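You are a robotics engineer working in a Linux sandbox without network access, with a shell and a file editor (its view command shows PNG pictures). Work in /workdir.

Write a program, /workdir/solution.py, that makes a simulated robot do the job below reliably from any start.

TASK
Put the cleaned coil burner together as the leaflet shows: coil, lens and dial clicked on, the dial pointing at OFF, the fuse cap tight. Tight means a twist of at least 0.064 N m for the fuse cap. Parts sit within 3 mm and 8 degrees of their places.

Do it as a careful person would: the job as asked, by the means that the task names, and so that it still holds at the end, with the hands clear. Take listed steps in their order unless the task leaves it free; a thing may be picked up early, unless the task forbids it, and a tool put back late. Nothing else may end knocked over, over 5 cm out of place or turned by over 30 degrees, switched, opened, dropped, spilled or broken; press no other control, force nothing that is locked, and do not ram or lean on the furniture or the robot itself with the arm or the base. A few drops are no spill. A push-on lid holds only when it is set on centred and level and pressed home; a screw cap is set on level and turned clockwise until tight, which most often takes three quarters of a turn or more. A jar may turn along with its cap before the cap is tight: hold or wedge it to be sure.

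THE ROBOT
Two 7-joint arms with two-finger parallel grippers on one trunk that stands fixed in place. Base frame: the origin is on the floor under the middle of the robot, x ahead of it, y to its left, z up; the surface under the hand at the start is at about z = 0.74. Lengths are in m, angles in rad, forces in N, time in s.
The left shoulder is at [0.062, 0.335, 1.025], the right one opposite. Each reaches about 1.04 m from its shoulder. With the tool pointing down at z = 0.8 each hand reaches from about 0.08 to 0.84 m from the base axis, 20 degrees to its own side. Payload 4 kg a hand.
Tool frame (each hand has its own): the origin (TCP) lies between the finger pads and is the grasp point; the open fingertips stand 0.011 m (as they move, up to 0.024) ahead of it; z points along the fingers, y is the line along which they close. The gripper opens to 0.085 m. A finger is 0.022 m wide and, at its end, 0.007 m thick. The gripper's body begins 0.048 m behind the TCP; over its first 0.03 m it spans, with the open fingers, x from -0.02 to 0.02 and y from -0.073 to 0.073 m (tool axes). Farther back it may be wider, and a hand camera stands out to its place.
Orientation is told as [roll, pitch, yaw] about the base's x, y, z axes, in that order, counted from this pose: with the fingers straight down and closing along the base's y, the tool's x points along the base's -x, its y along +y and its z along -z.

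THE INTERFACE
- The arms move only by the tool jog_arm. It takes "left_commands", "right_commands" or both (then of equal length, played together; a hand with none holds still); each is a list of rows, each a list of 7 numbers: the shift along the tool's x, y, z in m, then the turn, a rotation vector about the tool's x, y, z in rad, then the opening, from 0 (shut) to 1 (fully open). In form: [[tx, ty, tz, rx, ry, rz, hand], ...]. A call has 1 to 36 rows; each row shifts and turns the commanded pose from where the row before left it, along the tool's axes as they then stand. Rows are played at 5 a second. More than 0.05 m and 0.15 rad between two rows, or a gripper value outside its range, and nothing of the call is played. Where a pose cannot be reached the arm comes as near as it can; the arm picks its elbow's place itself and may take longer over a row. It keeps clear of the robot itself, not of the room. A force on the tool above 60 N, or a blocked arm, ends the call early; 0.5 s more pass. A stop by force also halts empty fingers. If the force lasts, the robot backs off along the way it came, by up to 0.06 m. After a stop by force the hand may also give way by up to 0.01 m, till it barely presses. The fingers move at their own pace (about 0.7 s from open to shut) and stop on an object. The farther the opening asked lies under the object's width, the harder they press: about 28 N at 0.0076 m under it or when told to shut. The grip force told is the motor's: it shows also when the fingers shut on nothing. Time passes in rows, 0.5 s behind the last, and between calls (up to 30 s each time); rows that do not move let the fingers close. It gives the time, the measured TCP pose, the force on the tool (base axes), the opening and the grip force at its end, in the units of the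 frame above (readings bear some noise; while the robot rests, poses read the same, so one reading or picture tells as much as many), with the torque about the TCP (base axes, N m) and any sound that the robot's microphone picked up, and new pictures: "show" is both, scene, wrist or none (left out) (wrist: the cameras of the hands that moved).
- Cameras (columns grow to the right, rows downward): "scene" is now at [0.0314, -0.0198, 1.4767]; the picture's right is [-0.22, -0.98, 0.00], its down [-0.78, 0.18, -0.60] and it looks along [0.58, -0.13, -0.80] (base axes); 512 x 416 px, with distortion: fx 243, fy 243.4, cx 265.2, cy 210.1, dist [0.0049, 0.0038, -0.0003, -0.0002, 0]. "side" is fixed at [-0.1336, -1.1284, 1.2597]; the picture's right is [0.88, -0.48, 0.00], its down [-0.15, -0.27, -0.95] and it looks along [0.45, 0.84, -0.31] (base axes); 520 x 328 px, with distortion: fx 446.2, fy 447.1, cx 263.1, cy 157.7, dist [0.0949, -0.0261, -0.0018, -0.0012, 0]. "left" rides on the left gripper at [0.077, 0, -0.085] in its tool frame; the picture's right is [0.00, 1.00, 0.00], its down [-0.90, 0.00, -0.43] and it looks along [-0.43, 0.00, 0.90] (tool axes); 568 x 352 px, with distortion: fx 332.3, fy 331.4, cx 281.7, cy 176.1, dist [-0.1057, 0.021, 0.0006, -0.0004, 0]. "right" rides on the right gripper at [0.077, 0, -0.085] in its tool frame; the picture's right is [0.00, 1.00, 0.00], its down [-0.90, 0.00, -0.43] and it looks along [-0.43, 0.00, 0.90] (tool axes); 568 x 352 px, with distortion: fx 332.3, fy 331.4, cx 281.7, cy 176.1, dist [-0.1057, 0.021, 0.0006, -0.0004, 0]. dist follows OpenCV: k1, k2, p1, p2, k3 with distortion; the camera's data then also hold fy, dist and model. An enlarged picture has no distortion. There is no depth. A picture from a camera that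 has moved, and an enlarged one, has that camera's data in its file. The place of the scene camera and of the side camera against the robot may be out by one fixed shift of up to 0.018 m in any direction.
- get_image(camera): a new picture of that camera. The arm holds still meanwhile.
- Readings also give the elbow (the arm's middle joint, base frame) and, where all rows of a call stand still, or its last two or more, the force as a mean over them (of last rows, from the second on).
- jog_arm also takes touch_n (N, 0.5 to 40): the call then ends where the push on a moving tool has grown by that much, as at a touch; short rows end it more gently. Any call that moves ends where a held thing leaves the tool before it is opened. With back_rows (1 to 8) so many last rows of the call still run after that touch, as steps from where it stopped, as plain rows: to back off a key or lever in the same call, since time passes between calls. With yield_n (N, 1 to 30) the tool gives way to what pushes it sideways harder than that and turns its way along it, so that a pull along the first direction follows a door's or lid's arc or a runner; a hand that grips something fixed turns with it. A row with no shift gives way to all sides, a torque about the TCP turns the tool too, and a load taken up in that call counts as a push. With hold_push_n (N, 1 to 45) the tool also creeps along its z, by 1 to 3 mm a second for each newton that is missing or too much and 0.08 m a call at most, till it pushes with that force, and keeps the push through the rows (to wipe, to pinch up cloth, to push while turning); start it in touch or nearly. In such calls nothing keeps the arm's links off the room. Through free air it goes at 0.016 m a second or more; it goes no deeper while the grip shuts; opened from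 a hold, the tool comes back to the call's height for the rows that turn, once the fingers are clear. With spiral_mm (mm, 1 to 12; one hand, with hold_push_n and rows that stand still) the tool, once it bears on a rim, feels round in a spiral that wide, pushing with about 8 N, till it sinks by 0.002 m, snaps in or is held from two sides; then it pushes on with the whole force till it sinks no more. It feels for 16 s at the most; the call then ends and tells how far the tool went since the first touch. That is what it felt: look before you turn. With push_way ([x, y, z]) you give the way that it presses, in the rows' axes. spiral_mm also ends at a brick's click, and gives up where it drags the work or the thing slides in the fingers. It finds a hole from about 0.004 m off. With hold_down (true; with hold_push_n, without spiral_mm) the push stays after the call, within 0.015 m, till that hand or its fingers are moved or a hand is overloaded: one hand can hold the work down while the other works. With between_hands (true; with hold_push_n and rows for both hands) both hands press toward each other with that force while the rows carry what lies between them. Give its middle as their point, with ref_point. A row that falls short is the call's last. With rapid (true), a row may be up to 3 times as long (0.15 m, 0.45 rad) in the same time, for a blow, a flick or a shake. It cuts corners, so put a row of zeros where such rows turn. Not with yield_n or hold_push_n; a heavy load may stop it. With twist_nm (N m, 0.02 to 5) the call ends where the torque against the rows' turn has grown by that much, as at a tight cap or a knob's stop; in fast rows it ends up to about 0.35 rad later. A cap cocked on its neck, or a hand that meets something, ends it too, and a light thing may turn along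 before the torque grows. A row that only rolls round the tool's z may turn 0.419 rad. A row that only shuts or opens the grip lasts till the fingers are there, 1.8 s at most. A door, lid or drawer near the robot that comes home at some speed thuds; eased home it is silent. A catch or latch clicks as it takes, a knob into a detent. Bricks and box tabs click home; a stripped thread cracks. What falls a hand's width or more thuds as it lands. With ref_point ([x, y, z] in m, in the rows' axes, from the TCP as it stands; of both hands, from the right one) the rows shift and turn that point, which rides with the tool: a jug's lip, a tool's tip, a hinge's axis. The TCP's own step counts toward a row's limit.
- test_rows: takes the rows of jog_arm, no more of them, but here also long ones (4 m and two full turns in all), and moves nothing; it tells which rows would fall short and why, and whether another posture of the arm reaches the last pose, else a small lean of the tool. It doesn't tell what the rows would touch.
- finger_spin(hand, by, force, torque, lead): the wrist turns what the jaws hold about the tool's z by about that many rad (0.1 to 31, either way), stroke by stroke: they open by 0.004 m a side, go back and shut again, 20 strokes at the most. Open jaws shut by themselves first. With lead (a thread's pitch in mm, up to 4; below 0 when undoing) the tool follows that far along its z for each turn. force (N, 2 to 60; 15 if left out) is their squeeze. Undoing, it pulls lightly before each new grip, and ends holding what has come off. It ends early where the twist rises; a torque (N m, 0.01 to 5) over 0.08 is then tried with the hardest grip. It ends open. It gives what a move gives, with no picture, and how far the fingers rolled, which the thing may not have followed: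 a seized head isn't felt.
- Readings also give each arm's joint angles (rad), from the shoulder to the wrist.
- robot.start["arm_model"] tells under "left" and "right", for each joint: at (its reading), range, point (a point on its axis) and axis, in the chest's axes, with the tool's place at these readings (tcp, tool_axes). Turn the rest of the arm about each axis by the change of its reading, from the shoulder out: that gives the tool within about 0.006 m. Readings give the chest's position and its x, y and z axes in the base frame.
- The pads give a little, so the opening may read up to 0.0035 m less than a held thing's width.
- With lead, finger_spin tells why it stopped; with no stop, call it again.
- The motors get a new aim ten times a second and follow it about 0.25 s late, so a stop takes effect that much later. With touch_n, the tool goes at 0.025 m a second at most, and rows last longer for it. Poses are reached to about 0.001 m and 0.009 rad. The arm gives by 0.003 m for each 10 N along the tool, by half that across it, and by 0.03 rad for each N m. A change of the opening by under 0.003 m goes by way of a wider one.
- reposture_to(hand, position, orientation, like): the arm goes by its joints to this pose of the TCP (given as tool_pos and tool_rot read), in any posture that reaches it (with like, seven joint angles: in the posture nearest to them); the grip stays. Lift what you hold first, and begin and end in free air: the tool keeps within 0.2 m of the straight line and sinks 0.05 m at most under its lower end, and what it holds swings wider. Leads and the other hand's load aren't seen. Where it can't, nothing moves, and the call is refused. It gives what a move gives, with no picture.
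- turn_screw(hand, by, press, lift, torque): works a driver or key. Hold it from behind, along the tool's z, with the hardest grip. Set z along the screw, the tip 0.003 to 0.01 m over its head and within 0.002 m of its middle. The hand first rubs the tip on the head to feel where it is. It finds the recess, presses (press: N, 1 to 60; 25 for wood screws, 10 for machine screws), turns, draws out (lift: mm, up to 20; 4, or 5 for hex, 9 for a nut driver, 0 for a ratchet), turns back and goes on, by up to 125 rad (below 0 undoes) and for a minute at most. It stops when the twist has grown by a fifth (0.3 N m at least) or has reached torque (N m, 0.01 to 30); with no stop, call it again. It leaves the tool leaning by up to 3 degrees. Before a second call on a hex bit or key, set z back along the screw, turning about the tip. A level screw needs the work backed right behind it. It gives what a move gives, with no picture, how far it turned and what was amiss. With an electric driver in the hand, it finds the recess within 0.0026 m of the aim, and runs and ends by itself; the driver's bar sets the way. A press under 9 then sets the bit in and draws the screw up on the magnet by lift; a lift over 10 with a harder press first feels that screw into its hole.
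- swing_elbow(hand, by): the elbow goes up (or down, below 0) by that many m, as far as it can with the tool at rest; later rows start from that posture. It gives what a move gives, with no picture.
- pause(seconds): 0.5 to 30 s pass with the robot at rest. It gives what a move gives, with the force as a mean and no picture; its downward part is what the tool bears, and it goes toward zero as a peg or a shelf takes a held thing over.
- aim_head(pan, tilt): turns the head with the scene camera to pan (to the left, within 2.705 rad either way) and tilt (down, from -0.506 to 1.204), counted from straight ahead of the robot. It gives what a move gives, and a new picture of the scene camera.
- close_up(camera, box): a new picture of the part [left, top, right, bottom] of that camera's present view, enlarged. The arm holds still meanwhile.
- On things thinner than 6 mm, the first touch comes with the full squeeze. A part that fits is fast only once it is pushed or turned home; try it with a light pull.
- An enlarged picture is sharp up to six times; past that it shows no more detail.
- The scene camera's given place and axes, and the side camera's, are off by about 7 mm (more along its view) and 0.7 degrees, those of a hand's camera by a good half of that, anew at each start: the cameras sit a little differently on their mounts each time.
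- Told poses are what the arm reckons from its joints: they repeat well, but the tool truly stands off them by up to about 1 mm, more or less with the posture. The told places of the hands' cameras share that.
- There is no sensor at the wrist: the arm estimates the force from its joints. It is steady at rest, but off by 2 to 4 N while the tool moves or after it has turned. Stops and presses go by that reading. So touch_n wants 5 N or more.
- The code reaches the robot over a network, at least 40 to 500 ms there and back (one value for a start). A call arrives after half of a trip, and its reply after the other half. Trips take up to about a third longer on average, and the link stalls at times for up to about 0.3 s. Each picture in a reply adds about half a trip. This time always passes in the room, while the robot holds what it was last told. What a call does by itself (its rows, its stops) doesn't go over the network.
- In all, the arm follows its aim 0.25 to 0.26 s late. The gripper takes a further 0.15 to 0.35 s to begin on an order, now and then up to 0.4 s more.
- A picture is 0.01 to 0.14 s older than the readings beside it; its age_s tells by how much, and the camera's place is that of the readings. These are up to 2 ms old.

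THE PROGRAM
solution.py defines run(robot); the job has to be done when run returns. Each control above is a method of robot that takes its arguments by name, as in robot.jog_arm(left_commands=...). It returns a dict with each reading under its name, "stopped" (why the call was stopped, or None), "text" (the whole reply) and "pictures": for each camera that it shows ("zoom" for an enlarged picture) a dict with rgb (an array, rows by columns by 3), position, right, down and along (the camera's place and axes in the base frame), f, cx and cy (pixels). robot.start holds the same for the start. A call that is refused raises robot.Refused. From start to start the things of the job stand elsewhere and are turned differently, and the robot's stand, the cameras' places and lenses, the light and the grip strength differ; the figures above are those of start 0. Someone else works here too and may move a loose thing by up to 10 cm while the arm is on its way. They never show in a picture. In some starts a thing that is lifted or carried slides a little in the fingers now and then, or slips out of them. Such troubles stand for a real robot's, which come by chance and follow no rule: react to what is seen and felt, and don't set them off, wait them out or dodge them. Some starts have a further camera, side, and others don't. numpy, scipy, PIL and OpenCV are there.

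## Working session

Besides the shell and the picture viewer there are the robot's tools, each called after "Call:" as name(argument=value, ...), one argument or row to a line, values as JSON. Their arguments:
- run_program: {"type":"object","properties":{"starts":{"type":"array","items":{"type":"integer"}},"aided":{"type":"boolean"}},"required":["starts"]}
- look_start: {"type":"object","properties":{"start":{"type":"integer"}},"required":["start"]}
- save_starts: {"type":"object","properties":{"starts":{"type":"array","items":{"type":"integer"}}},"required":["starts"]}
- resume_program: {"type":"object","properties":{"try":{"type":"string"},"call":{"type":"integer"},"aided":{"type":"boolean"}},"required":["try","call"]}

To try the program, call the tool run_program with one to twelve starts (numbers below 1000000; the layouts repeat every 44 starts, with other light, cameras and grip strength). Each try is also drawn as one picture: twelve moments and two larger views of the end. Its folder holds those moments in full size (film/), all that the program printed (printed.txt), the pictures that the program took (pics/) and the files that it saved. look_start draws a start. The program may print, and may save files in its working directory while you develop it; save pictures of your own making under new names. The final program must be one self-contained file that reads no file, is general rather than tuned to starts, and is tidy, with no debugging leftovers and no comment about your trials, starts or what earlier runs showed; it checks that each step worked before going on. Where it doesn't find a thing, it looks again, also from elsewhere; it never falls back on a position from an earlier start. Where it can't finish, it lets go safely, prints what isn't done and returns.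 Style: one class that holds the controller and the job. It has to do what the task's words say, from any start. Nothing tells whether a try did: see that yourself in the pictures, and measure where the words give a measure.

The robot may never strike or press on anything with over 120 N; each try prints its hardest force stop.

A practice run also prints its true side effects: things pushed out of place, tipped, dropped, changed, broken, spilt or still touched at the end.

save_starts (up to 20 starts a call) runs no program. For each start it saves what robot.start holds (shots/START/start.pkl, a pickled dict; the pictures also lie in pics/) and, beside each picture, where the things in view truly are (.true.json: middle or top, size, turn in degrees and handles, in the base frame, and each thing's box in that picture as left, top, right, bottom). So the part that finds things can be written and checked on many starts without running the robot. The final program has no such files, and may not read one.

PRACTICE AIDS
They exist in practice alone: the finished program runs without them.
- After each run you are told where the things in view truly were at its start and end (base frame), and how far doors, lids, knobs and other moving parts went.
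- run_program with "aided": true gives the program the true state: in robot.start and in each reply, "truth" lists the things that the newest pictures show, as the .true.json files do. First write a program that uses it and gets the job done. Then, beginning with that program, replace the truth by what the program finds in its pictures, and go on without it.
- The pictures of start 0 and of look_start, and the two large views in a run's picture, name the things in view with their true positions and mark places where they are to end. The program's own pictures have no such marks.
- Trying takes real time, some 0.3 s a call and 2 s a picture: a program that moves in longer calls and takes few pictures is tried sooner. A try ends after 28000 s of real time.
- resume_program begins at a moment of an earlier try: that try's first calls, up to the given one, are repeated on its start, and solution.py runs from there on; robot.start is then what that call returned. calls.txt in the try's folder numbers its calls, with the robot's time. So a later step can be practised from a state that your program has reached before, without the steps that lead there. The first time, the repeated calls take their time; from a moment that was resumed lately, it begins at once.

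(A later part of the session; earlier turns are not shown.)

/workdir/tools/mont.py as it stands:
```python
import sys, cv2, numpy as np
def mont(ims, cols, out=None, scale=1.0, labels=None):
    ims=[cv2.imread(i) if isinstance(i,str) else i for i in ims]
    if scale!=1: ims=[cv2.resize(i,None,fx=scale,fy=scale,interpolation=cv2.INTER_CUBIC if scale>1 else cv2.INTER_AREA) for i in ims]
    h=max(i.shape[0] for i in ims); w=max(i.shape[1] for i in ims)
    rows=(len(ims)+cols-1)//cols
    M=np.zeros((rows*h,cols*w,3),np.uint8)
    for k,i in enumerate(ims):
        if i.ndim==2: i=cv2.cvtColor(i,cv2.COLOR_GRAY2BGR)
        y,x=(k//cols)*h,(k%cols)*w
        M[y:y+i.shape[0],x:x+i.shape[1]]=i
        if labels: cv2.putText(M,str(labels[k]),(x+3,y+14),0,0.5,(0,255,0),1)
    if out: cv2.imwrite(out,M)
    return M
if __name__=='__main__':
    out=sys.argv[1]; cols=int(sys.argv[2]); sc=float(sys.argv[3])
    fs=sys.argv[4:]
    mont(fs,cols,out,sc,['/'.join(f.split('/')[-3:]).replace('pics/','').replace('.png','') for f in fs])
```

View /workdir/v/a.png

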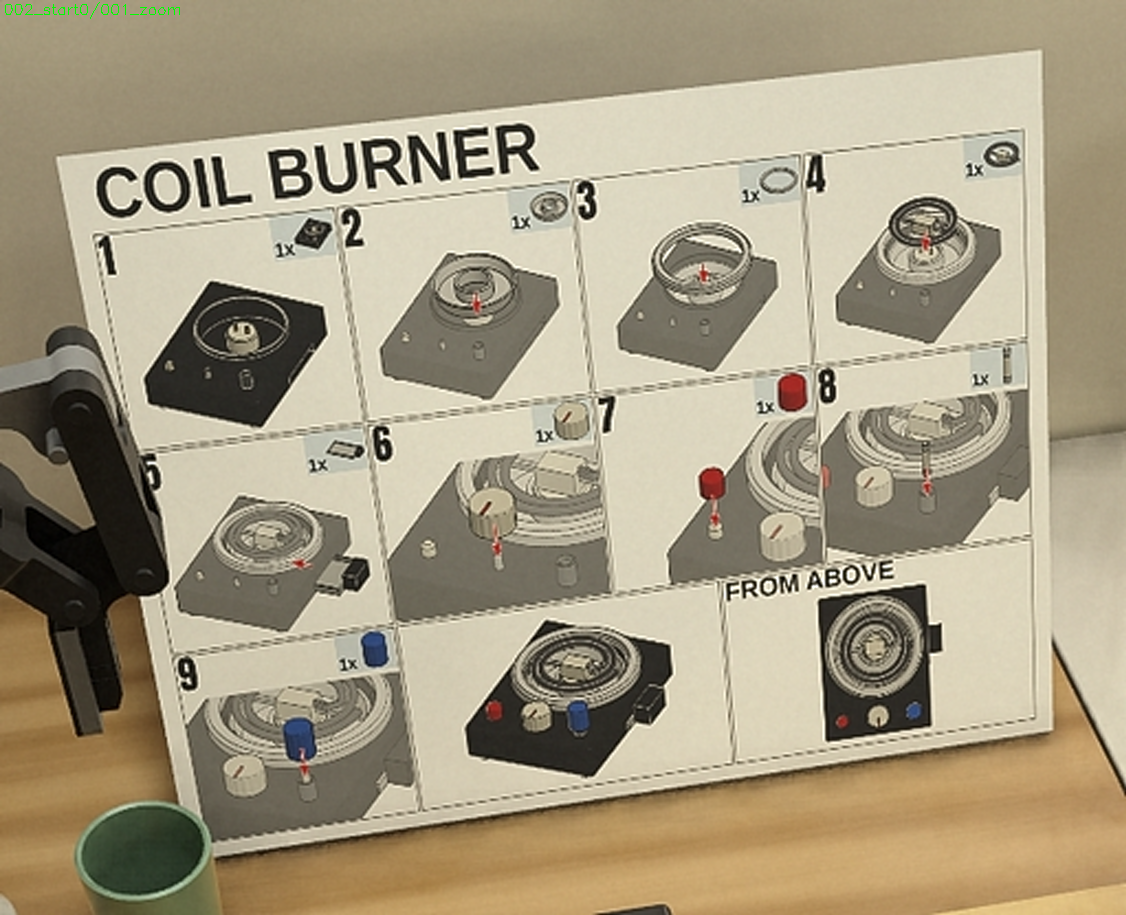

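View /workdir/v/b.png

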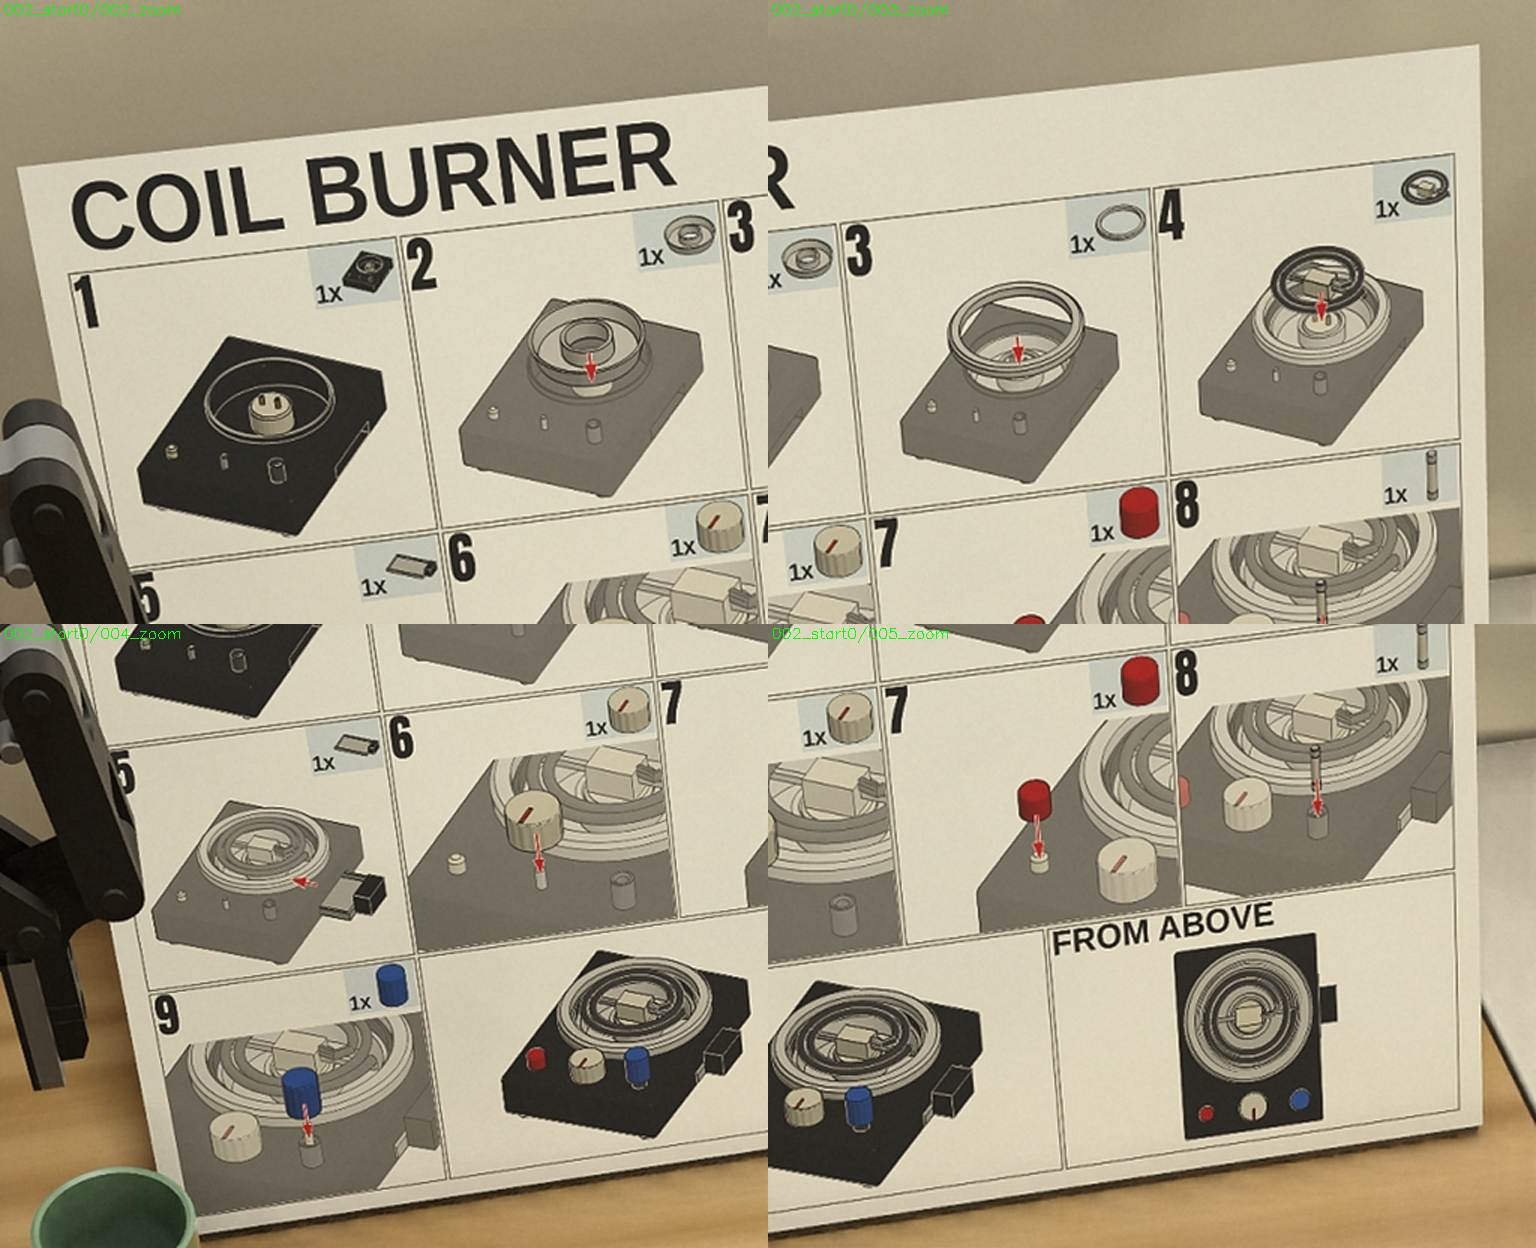

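View /workdir/v/c.png

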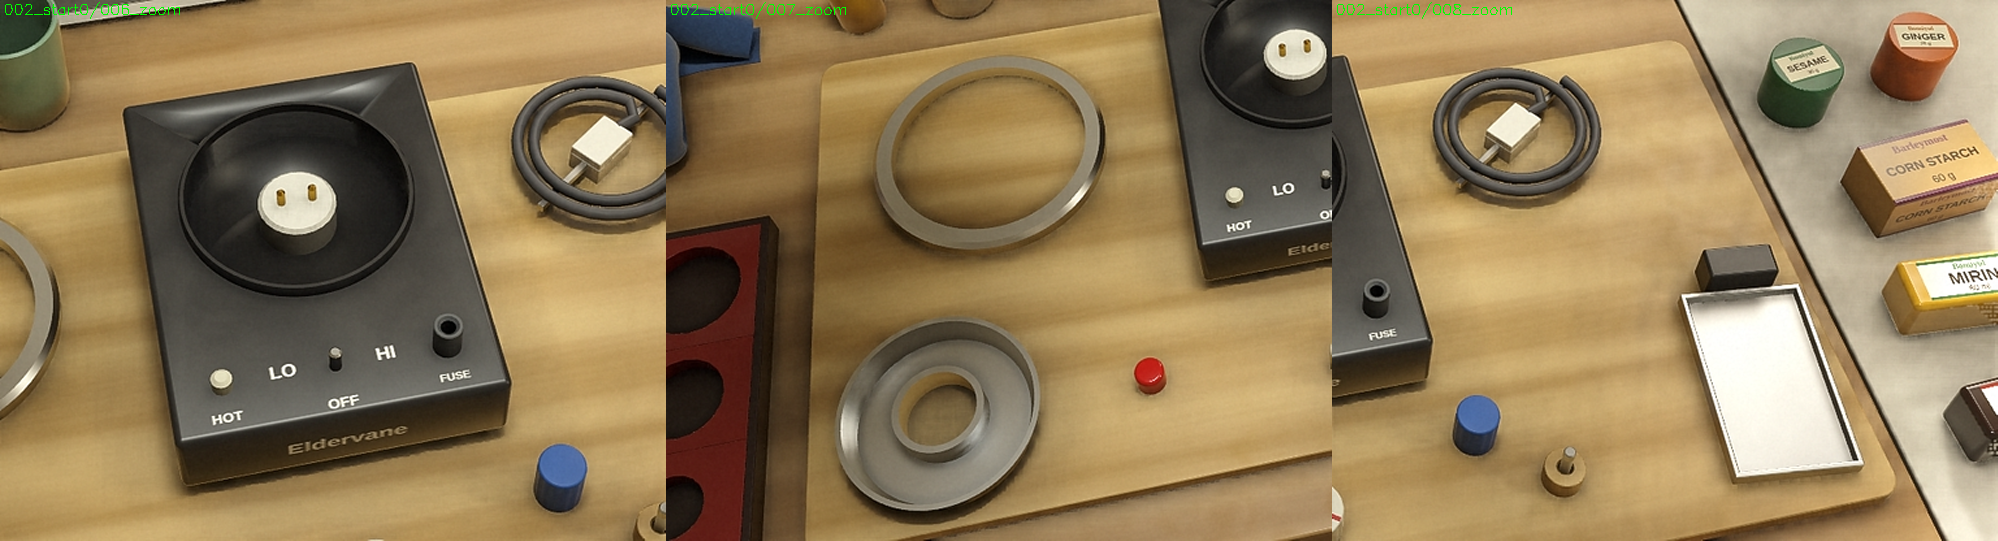

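```bash
cd /workdir; cat > tools/lay.py <<'EOF'
import json,glob,pickle,sys
names=['coil burner','bamboo board','drip bowl','trim ring','heating coil','crumb tray','heat dial','lamp lens','fuse','fuse cap']
allnames=set()
for s in range(20):
    T={}
    for f in glob.glob(f'shots/{s}/pics/*.true.json'):
        for t in json.load(open(f))['things']: T[t['name']]=t
    allnames|=set(T)
    st=pickle.load(open(f'shots/{s}/start.pkl','rb'))
    print(s,' | '.join(f"{n.split()[-1]} {T[n]['centre'][0]*1000:.0f},{T[n]['centre'][1]*1000:.0f},{T[n]['foot_top_z'][0]*1000:.0f},{T[n]['yaw']:.0f}"+(f" t{T[n]['tilt']}" if T[n]['tilt'] else '') if n in T else n+' ?' for n in names))
    print('     ',st['left_tool_pos'],st['right_tool_pos'],st['chest position'],st['head pan, tilt'],list(st['pictures']),[ (p['rgb'].shape[:2],p['f']) for p in st['pictures'].values()])
print(allnames)
EOF
python3 tools/lay.py; python3 tools/mont.py v/a.png 4 1 shots/{1,2,3,4,5,6,7,8,9,10,11,12}/pics/000_scene.png
```

```text
0 burner 502,-96,750,-90 | board 451,-96,740,-90 | bowl 347,138,750,119 | ring 521,104,750,-90 | coil 554,-272,750,-54 | tray 372,-360,750,-6 | dial 333,-96,750,-35 | lens 347,22,750,-14 | fuse ? | cap 364,-192,750,-70
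      [0.4547, 0.0667, 1.0949] [0.5477, -0.4181, 1.0347] [0.0001, 0.0001, 1.0246] [-0.223, 0.929] ['scene', 'right', 'left', 'side'] [((416, 512), 243.0), ((352, 568), 332.3), ((352, 568), 332.3), ((328, 520), 446.2)]
1 burner 502,4,750,-90 | board 451,4,740,-90 | bowl 356,204,750,-90 | ring 536,232,750,11 | coil 567,-162,750,174 | tray 336,-248,750,-50 | dial 348,-9,750,5 | lens 351,56,750,-95 | fuse 331,-131,750,-90 | cap 263,-50,740,-164
      [0.4343, 0.1514, 1.0828] [0.4881, -0.2395, 1.018] [-0.0001, -0.0001, 1.0249] [-0.037, 1.094] ['scene', 'right', 'left', 'side'] [((416, 512), 229.7), ((352, 568), 332.3), ((352, 568), 332.3), ((328, 520), 446.2)]
2 burner 452,-46,750,-90 | bamboo board ? | bowl 280,126,750,-22 | ring 471,154,750,-90 | coil 476,-214,750,-16 | tray 295,-287,750,-146 | dial 269,-31,750,65 | lens 239,15,750,144 | fuse 281,-181,750,-90 | cap 263,-142,750,-48
      [0.4398, 0.1322, 1.1075] [0.4347, -0.3266, 1.0696] [-0.0002, -0.0, 1.0247] [-0.176, 1.08] ['scene', 'right', 'left', 'side'] [((416, 512), 198.4), ((352, 568), 332.3), ((352, 568), 332.3), ((328, 520), 444.5)]
3 burner 502,54,750,-90 | board 451,54,740,-90 | bowl 370,296,750,-177 | ring 537,276,750,94 | coil 540,-128,750,5 | tray 354,-200,750,35 | dial 290,40,750,80 | lens 300,162,750,37 | fuse 331,-81,750,-90 | cap 340,21,750,82
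      [0.4397, 0.3196, 1.0933] [0.4511, -0.0896, 1.0568] [-0.0001, 0.0001, 1.0249] [0.141, 1.056] ['scene', 'right', 'left', 'side'] [((416, 512), 234.5), ((352, 568), 332.3), ((352, 568), 332.3), ((328, 520), 446.2)]
4 burner 452,54,750,-90 | board 401,54,740,-90 | bowl 309,304,750,113 | ring 493,274,750,-91 | coil 475,-194,750,-73 | tray 315,-221,750,-164 | dial 261,48,750,21 | lens 411,159,750,56 | fuse 281,-81,750,-90 | cap 336,-55,750,106
      [0.4437, 0.3135, 1.0529] [0.4524, -0.0831, 1.0789] [0.0001, -0.0001, 1.0247] [0.19, 1.002] ['scene', 'right', 'left', 'side'] [((416, 512), 265.3), ((352, 568), 332.3), ((352, 568), 332.3), ((328, 520), 418.7)]
5 burner 502,-96,750,-90 | board 451,-96,740,-90 | bowl 339,155,750,-92 | ring 521,104,750,-90 | coil 519,-338,750,71 | tray 340,-362,750,-70 | dial 289,-124,750,-93 | lens 294,-33,750,-15 | fuse 331,-231,750,-90 | cap 353,-198,750,-117
      [0.4543, 0.0726, 1.0421] [0.4258, -0.3383, 1.1062] [-0.0001, -0.0, 1.0248] [-0.096, 1.166] ['scene', 'right', 'left', 'side'] [((416, 512), 256.3), ((352, 568), 332.3), ((352, 568), 332.3), ((328, 520), 446.2)]
6 coil burner ? | bamboo board ? | bowl 283,233,750,-141 | ring 459,189,750,-80 | coil 492,-229,750,-140 | tray 328,-257,750,43 | dial 248,18,750,125 | lens 332,111,750,40 | fuse 281,-131,750,-90 | cap 287,-50,750,135
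      [0.4794, 0.2556, 1.0156] [0.477, -0.2618, 1.0096] [0.0001, 0.0, 1.0248] [-0.012, 1.108] ['scene', 'right', 'left', 'side'] [((416, 512), 233.4), ((352, 568), 332.3), ((352, 568), 332.3), ((328, 520), 437.0)]
7 burner 602,54,750,-90 | board 551,54,740,-90 | bowl 432,266,750,-18 | ring 621,254,750,-90 | coil 661,-173,750,-117 | tray 476,-214,750,-22 | dial 452,57,750,37 | lens 424,153,750,14 | fuse 431,-81,750,-90 | cap 417,-4,750,-15
      [0.4606, 0.2876, 1.0981] [0.4318, -0.1571, 1.1068] [0.0001, 0.0, 1.0248] [-0.033, 0.955] ['scene', 'right', 'left', 'side'] [((416, 512), 226.2), ((352, 568), 332.3), ((352, 568), 332.3), ((328, 520), 440.4)]
8 burner 452,54,750,-90 | board 401,54,740,-90 | bowl 302,281,750,71 | ring 487,252,750,-82 | coil 479,-110,750,-167 | tray 252,-183,750,121 | dial 283,54,750,-35 | lens 205,198,740,155 | fuse 281,-81,750,-90 | cap 210,20,740,32
      [0.4646, 0.2814, 1.0422] [0.3723, -0.0535, 1.0346] [-0.0, -0.0001, 1.0248] [0.26, 1.141] ['scene', 'right', 'left', 'side'] [((416, 512), 197.1), ((352, 568), 332.3), ((352, 568), 332.3), ((328, 520), 446.2)]
9 burner 502,4,750,-90 | board 451,4,740,-90 | bowl 356,204,750,-90 | ring 521,204,750,-90 | coil 534,-218,750,-83 | tray 387,-216,750,-90 | dial 301,31,750,-117 | lens 407,120,750,-93 | fuse 331,-131,750,-90 | cap 365,-16,750,-167
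      [0.4328, 0.1556, 1.1044] [0.5064, -0.1976, 1.0469] [0.0001, -0.0, 1.0248] [-0.105, 1.042] ['scene', 'right', 'left', 'side'] [((416, 512), 239.5), ((352, 568), 332.3), ((352, 568), 332.3), ((328, 520), 439.0)]
10 burner 502,4,750,-90 | board 451,4,740,-90 | bowl 323,183,750,-36 | ring 521,204,750,-90 | coil 529,-158,750,-78 | tray 395,-180,750,-85 | dial 278,-4,738,-21 t33 | lens 256,81,740,-117 | fuse 331,-131,750,-90 | cap 364,-67,750,134
      [0.4214, 0.1823, 1.1168] [0.5058, -0.1983, 1.0503] [0.0001, 0.0, 1.0248] [0.087, 1.054] ['scene', 'right', 'left', 'side'] [((416, 512), 266.7), ((352, 568), 332.3), ((352, 568), 332.3), ((328, 520), 446.2)]
11 burner 552,-46,750,-90 | board 501,-46,740,-90 | bowl 361,201,750,20 | ring 574,175,750,-107 | coil 616,-225,750,-69 | tray 456,-278,750,-90 | dial 314,-61,740,21 | lens 316,-15,740,79 | fuse 381,-181,750,-90 | cap 315,-165,740,71
      [0.5167, 0.1688, 1.0241] [0.4654, -0.281, 1.0832] [0.0, -0.0001, 1.0249] [-0.01, 1.012] ['scene', 'right', 'left', 'side'] [((416, 512), 256.8), ((352, 568), 332.3), ((352, 568), 332.3), ((328, 520), 431.8)]
12 burner 552,104,750,-90 | board 501,104,740,-90 | bowl 371,345,750,68 | ring 571,304,750,-90 | coil 617,-150,750,-98 | tray 387,-127,750,129 | dial 372,83,750,-7 | lens 442,218,750,63 | fuse 381,-31,750,-90 | cap 352,35,750,28
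      [0.4026, 0.2233, 1.103] [0.3742, -0.041, 1.1131] [-0.0003, 0.0001, 1.0249] [0.272, 1.073] ['scene', 'right', 'left', 'side'] [((416, 512), 204.8), ((352, 568), 332.3), ((352, 568), 332.3), ((328, 520), 443.4)]
13 burner 452,-46,750,-90 | board 401,-46,740,-90 | bowl 262,166,750,-33 | ring 471,154,750,-90 | coil 506,-274,750,-96 | tray 279,-273,750,15 | dial 246,-55,750,-138 | lens 304,39,750,-5 | fuse 281,-181,750,-90 | cap 240,-141,750,-57
      [0.5347, 0.0966, 1.0179] [0.4577, -0.2931, 1.073] [0.0, 0.0, 1.025] [-0.201, 1.094] ['scene', 'right', 'left', 'side'] [((416, 512), 236.5), ((352, 568), 332.3), ((352, 568), 332.3), ((328, 520), 446.2)]
14 burner 502,54,750,-90 | board 451,54,740,-90 | bowl 341,236,750,-44 | ring 521,254,750,-90 | coil 531,-171,750,27 | tray 406,-178,750,-90 | dial 333,54,750,-35 | lens 299,126,750,-55 | fuse 331,-81,750,-90 | cap 255,40,737,86 t90
      [0.5365, 0.3252, 1.0176] [0.4485, -0.104, 1.0414] [0.0, -0.0002, 1.025] [0.195, 1.11] ['scene', 'right', 'left', 'side'] [((416, 512), 213.6), ((352, 568), 332.3), ((352, 568), 332.3), ((328, 520), 446.2)]
15 burner 452,4,750,-90 | board 401,4,740,-90 | bowl 280,188,750,45 | ring 471,204,750,-90 | coil 518,-244,750,118 | tray 274,-220,750,17 | dial 214,10,740,-28 | lens 237,57,750,60 | fuse ? | cap 246,-61,750,33
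      [0.4366, 0.1431, 1.0712] [0.4007, -0.2257, 1.1168] [0.0001, -0.0001, 1.0249] [0.077, 1.08] ['scene', 'right', 'left', 'side'] [((416, 512), 248.3), ((352, 568), 332.3), ((352, 568), 332.3), ((328, 520), 446.2)]
16 burner 452,-46,750,-90 | bamboo board ? | bowl 257,156,750,97 | ring 459,192,750,83 | coil 488,-265,750,68 | tray 344,-276,750,87 | dial 213,-5,740,-44 | lens 385,64,750,117 | fuse 281,-181,750,-90 | cap 198,-63,735,94 t90
      [0.4414, 0.1277, 1.0704] [0.4381, -0.3217, 1.0612] [-0.0001, 0.0, 1.0248] [-0.202, 1.148] ['scene', 'right', 'left', 'side'] [((416, 512), 212.9), ((352, 568), 332.3), ((352, 568), 332.3), ((328, 520), 446.2)]
17 burner 552,-46,750,-90 | board 501,-46,740,-90 | bowl 410,136,750,11 | ring 571,154,750,-90 | coil 594,-208,750,3 | tray 420,-291,750,167 | dial 368,-36,750,90 | lens 343,31,750,118 | fuse 381,-181,750,-90 | cap 481,-155,750,-147
      [0.445, 0.1158, 1.0733] [0.529, -0.3372, 1.0133] [-0.0001, 0.0001, 1.0248] [0.002, 0.845] ['scene', 'right', 'left', 'side'] [((416, 512), 232.0), ((352, 568), 332.3), ((352, 568), 332.3), ((328, 520), 439.8)]
18 burner 502,54,750,-90 | board 451,54,740,-90 | bowl 352,284,750,25 | ring 542,228,750,-176 | coil 543,-161,750,-104 | tray 387,-206,750,78 | dial 276,91,739,8 t28 | lens 289,142,750,-173 | fuse 331,-81,750,-90 | cap 321,-43,750,27
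      [0.4491, 0.3063, 1.0558] [0.4368, -0.1432, 1.0985] [-0.0001, -0.0001, 1.0248] [0.028, 0.953] ['scene', 'right', 'left', 'side'] [((416, 512), 223.3), ((352, 568), 332.3), ((352, 568), 332.3), ((328, 520), 446.2)]
19 burner 602,104,750,-90 | board 551,104,740,-90 | bowl 426,276,750,-163 | ring 621,304,750,-90 | coil 645,-98,750,-60 | tray 452,-126,750,44 | dial 373,136,738,-108 t23 | lens 431,174,750,-90 | fuse 431,-31,750,-90 | cap 459,48,750,-114
      [0.4966, 0.3164, 1.014] [0.4553, -0.0652, 1.0611] [0.0001, -0.0001, 1.0247] [0.199, 0.977] ['scene', 'right', 'left', 'side'] [((416, 512), 260.0), ((352, 568), 332.3), ((352, 568), 332.3), ((328, 520), 446.2)]
{'heat dial', 'tamari flask', 'heating coil', 'trim ring', 'sesame tin', 'mirin flask', 'coil burner', 'lamp lens', 'fuse cap', 'blue napkin', 'bamboo board', 'brown carton left top flap', 'starch packet', 'dinner tray', 'fuse', 'burner leaflet', 'drip bowl', 'white cruet', 'yellow shaker', 'crumb tray', 'green teacup', 'ginger tin'}
```

View /workdir/v/a.png

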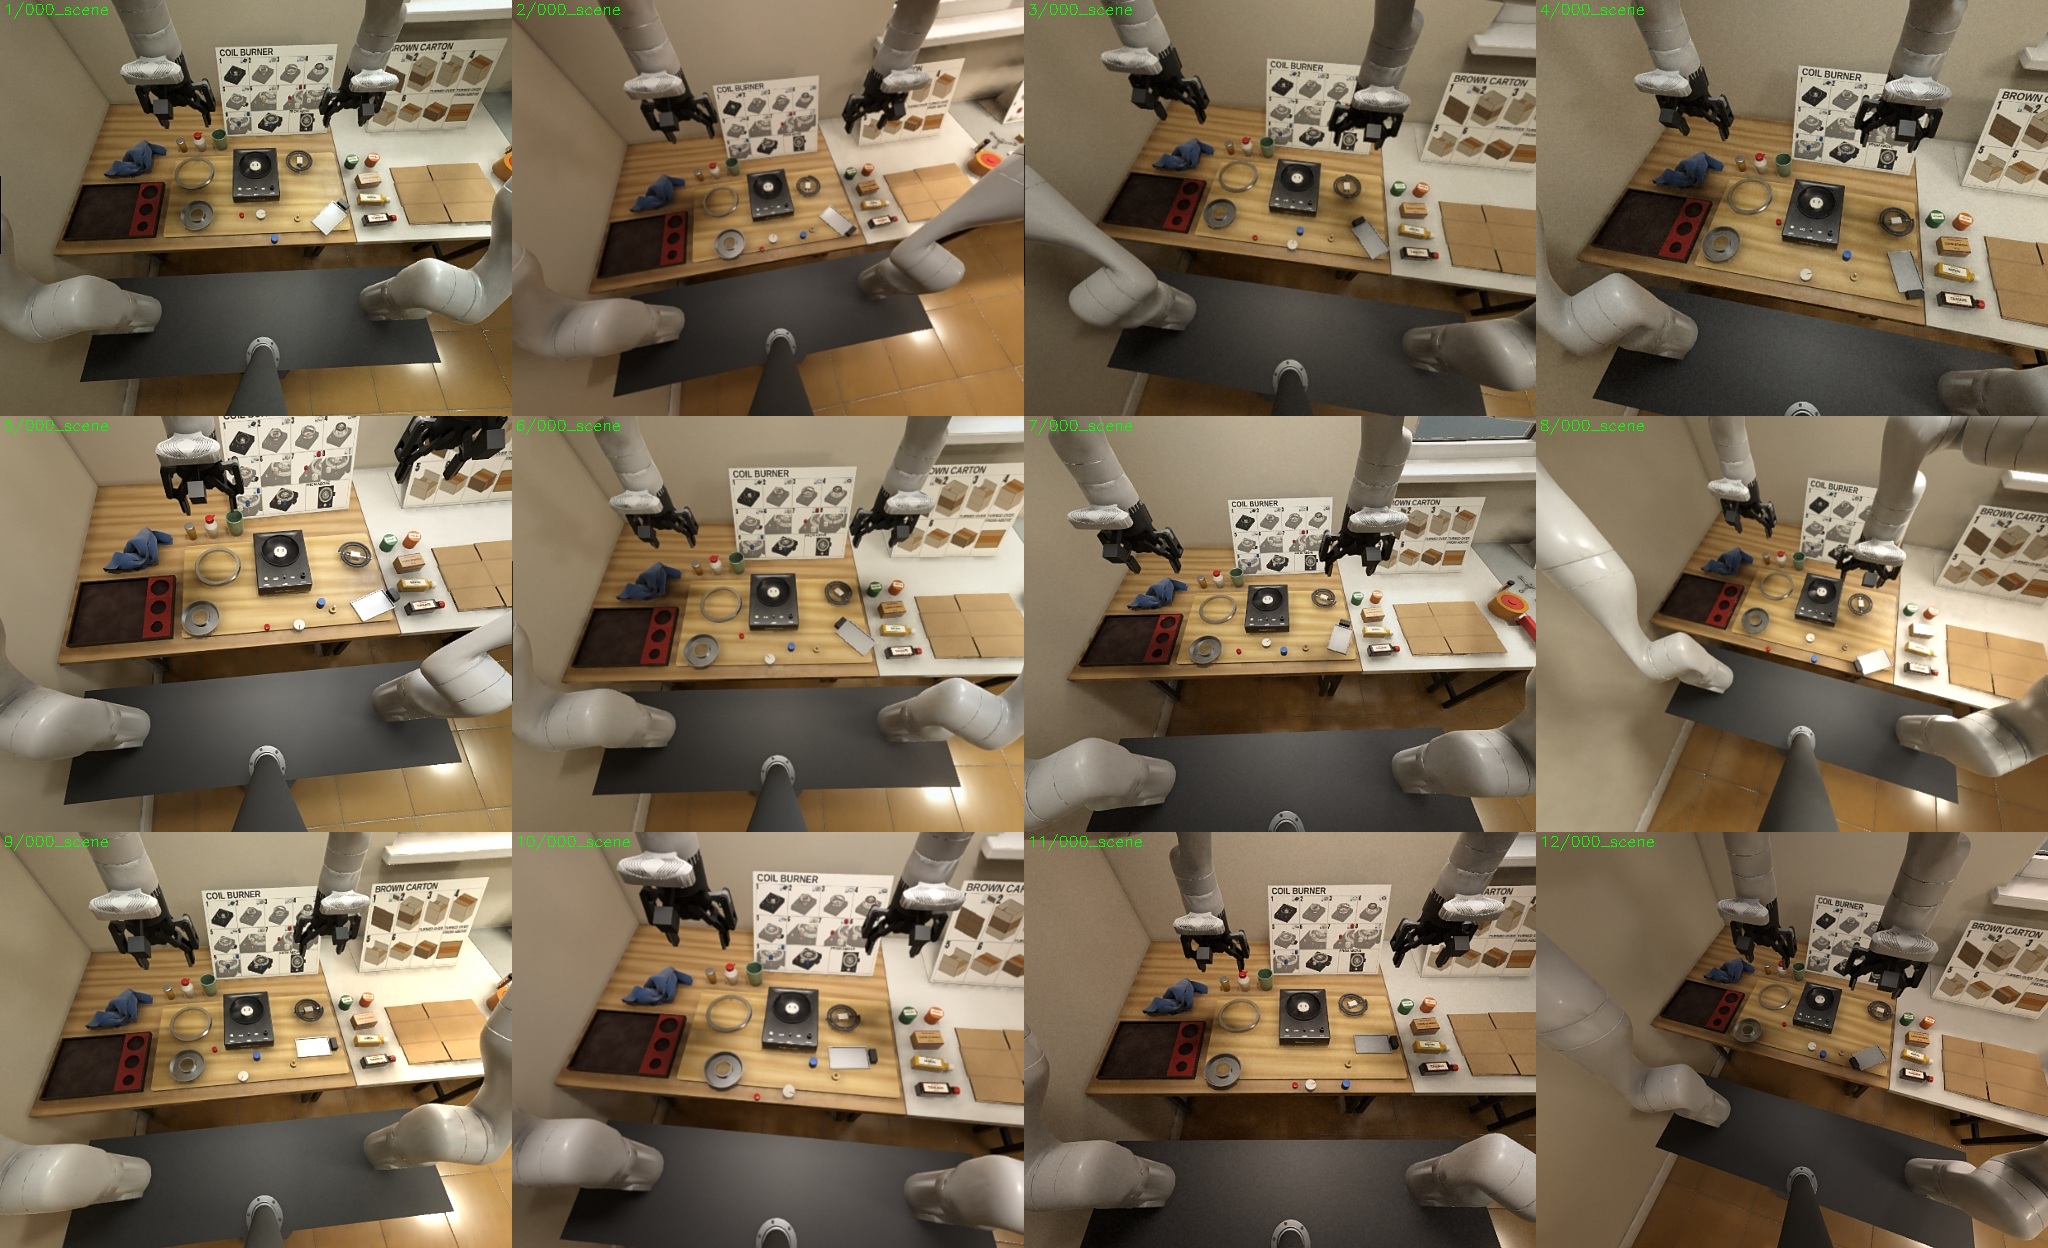

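```bash
cd /workdir; cat > tools/m.py <<'EOF'
import pickle,numpy as np
from scipy.spatial.transform import Rotation as Ro
np.set_printoptions(precision=4,suppress=True,linewidth=200)
R0=np.diag([-1.,1,-1])
for s in range(0,20,3):
    st=pickle.load(open(f'shots/{s}/start.pkl','rb'))
    for h in ('left','right'):
        R=Ro.from_euler('xyz',st[h+'_tool_rot']).as_matrix()@R0; p=np.array(st[h+'_tool_pos']); c=st['pictures'][h]
        print(s,h,R.T@(c['position']-p),R.T@c['along'],R.T@c['right'],c['f'],c['fy'],c['cx'],c['cy'],c['dist'],st[h+'_joint angles'])
print({k:(v if k!='rgb' else v.dtype) for k,v in c.items()})
import json,glob
T={}
for s in (1,9,10):
  for f in glob.glob(f'shots/{s}/pics/*.true.json'):
    for t in json.load(open(f))['things']: T[t['name']]=t
for t in T.values(): print(t['name'],t['centre'],t.get('size'),t.get('yaw'),t.get('tilt'),t.get('foot_top_z'))
EOF
python3 tools/m.py; python3 -c "import cv2,scipy,numpy,sys;print(cv2.__version__,scipy.__version__,numpy.__version__,sys.version)"; pip list 2>/dev/null | head -40; python3 tools/mont.py v/a.png 3 1 shots/{1,2,3,4,5,6,7,8,9}/pics/000_left.png
```

```text
0 left [ 0.0773  0.0005 -0.0843] [-0.4292 -0.0003  0.9032] [-0.0003  1.      0.0002] 332.3 331.4 281.7 176.1 [-0.1057  0.021   0.0006 -0.0004  0.    ] [0.374, 0.415, -0.349, 1.201, 0.138, 1.548, 2.443]
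0 right [ 0.0757  0.0005 -0.0843] [-0.4295 -0.0004  0.9031] [-0.      1.      0.0005] 332.3 331.4 281.7 176.1 [-0.1057  0.021   0.0006 -0.0004  0.    ] [0.447, 0.651, 1.189, 1.328, -0.599, 1.543, -2.466]
3 left [ 0.0776 -0.0002 -0.0847] [-0.4308  0.0011  0.9024] [-0.0002  1.     -0.0013] 332.3 331.4 281.7 176.1 [-0.1057  0.021   0.0006 -0.0004  0.    ] [2.194, -0.719, 1.326, 1.557, 0.707, 1.738, 2.339]
3 right [ 0.0765  0.0011 -0.0845] [-0.4298  0.0009  0.9029] [-0.0003  1.     -0.0012] 332.3 331.4 281.7 176.1 [-0.1057  0.021   0.0006 -0.0004  0.    ] [0.265, 0.398, -0.435, 1.363, 0.166, 1.417, 2.447]
6 left [ 0.0775  0.0002 -0.0845] [-0.4304  0.0014  0.9025] [ 0.0004  1.     -0.0014] 332.3 331.4 281.7 176.1 [-0.1057  0.021   0.0006 -0.0004  0.    ] [-0.124, 0.34, -0.412, 1.576, 0.141, 1.253, 2.833]
6 right [ 0.0764  0.0017 -0.0845] [-0.4298  0.0001  0.903 ] [-0.0002  1.     -0.0002] 332.3 331.4 281.7 176.1 [-0.1057  0.021   0.0006 -0.0004  0.    ] [-0.599, 0.599, -1.248, 1.588, 0.576, 1.375, 2.428]
9 left [ 0.0768 -0.0005 -0.0843] [-0.4298  0.0003  0.9029] [0.0022 1.     0.0007] 332.3 331.4 281.7 176.1 [-0.1057  0.021   0.0006 -0.0004  0.    ] [0.063, 0.274, -0.511, 1.388, 0.133, 1.515, 2.576]
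9 right [ 0.0783  0.0004 -0.0846] [-0.43   -0.0004  0.9028] [0.0016 1.     0.0012] 332.3 331.4 281.7 176.1 [-0.1057  0.021   0.0006 -0.0004  0.    ] [-0.197, 0.494, -0.798, 1.358, 0.349, 1.433, 2.555]
12 left [ 0.0771 -0.0008 -0.0845] [-0.431   0.0002  0.9024] [0.0008 1.     0.0002] 332.3 331.4 281.7 176.1 [-0.1057  0.021   0.0006 -0.0004  0.    ] [-0.466, 0.199, -0.935, 1.538, 0.161, 1.484, 2.667]
12 right [ 0.0781  0.0008 -0.0847] [-0.4302  0.0001  0.9028] [0.0008 1.     0.0003] 332.3 331.4 281.7 176.1 [-0.1057  0.021   0.0006 -0.0004  0.    ] [0.757, 0.269, 0.026, 1.325, -0.007, 1.546, 2.409]
15 left [ 0.0764 -0.0002 -0.0844] [-0.4312  0.0001  0.9022] [-0.0007  1.     -0.0004] 332.3 331.4 281.7 176.1 [-0.1057  0.021   0.0006 -0.0004  0.    ] [0.084, 0.309, -0.522, 1.452, 0.154, 1.421, 2.536]
15 right [ 0.0775 -0.0009 -0.0849] [-0.4321 -0.0009  0.9019] [-0.0013  1.      0.0002] 332.3 331.4 281.7 176.1 [-0.1057  0.021   0.0006 -0.0004  0.    ] [-0.689, 0.318, -1.335, 1.501, 0.311, 1.562, 2.506]
18 left [ 0.0771 -0.0006 -0.0843] [-0.4298  0.0001  0.903 ] [-0.0014  1.     -0.0008] 332.3 331.4 281.7 176.1 [-0.1057  0.021   0.0006 -0.0004  0.    ] [-0.826, 0.682, -1.606, 1.574, 0.684, 1.588, 2.367]
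18 right [ 0.0774  0.0006 -0.0844] [-0.4304  0.0003  0.9026] [-0.0001  1.     -0.0004] 332.3 331.4 281.7 176.1 [-0.1057  0.021   0.0006 -0.0004  0.    ] [0.063, 0.305, -0.559, 1.374, 0.161, 1.506, 2.531]
{'position': array([ 0.3594, -0.1426,  1.1829]), 'right': array([0.0001, 1.    , 0.0004]), 'down': array([ 0.9026, -0.0002,  0.4304]), 'along': array([ 0.4304,  0.0003, -0.9026]), 'f': 332.3, 'cx': 281.7, 'cy': 176.1, 'fy': 331.4, 'dist': array([-0.1057,  0.021 ,  0.0006, -0.0004,  0.    ]), 'model': 'radial', 'age_s': 0.056, 'rgb': dtype('uint8')}
drip bowl [0.323, 0.183, 0.759] [0.111, 0.111, 0.019] -36.0 0 [0.75, 0.769]
trim ring [0.521, 0.204, 0.755] [0.146, 0.146, 0.011] -90.0 0 [0.75, 0.761]
fuse [0.331, -0.131, 0.766] [0.006, 0.006, 0.032] -90.0 0 [0.75, 0.782]
crumb tray [0.395, -0.18, 0.762] [0.134, 0.07, 0.024] -85.0 0 [0.75, 0.774]
heating coil [0.529, -0.158, 0.76] [0.11, 0.105, 0.019] -78.0 0 [0.75, 0.769]
heat dial [0.278, -0.004, 0.757] [0.032, 0.032, 0.02] -21.0 33 [0.738, 0.776]
lamp lens [0.256, 0.081, 0.747] [0.017, 0.017, 0.015] -117.0 0 [0.74, 0.755]
fuse cap [0.364, -0.067, 0.763] [0.023, 0.023, 0.027] 134.0 0 [0.75, 0.777]
sesame tin [0.556, -0.36, 0.759] [0.045, 0.045, 0.038] -82.0 0 [0.74, 0.778]
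starch packet [0.471, -0.403, 0.758] [0.075, 0.045, 0.036] -85.0 0 [0.74, 0.776]
mirin flask [0.391, -0.405, 0.756] [0.108, 0.033, 0.033] -94.0 0 [0.74, 0.773]
ginger tin [0.561, -0.44, 0.76] [0.043, 0.043, 0.04] -102.0 0 [0.74, 0.78]
coil burner [0.502, 0.004, 0.784] [0.16, 0.208, 0.068] -90.0 0 [0.75, 0.818]
tamari flask [0.316, -0.405, 0.756] [0.108, 0.033, 0.033] -87.0 0 [0.74, 0.773]
bamboo board [0.451, 0.004, 0.752] [0.62, 0.33, 0.024] -90.0 0 [0.74, 0.764]
white cruet [0.666, 0.219, 0.778] [0.044, 0.044, 0.076] -50.0 0 [0.74, 0.816]
burner leaflet [0.821, -0.058, 0.873] [0.42, 0.193, 0.265] -89.0 0 [0.74, 1.005]
4.12.0 1.16.1 2.3.5 3.13.15 (main, Aug  5 2026, 12:25:43) [GCC 15.3.0]
```

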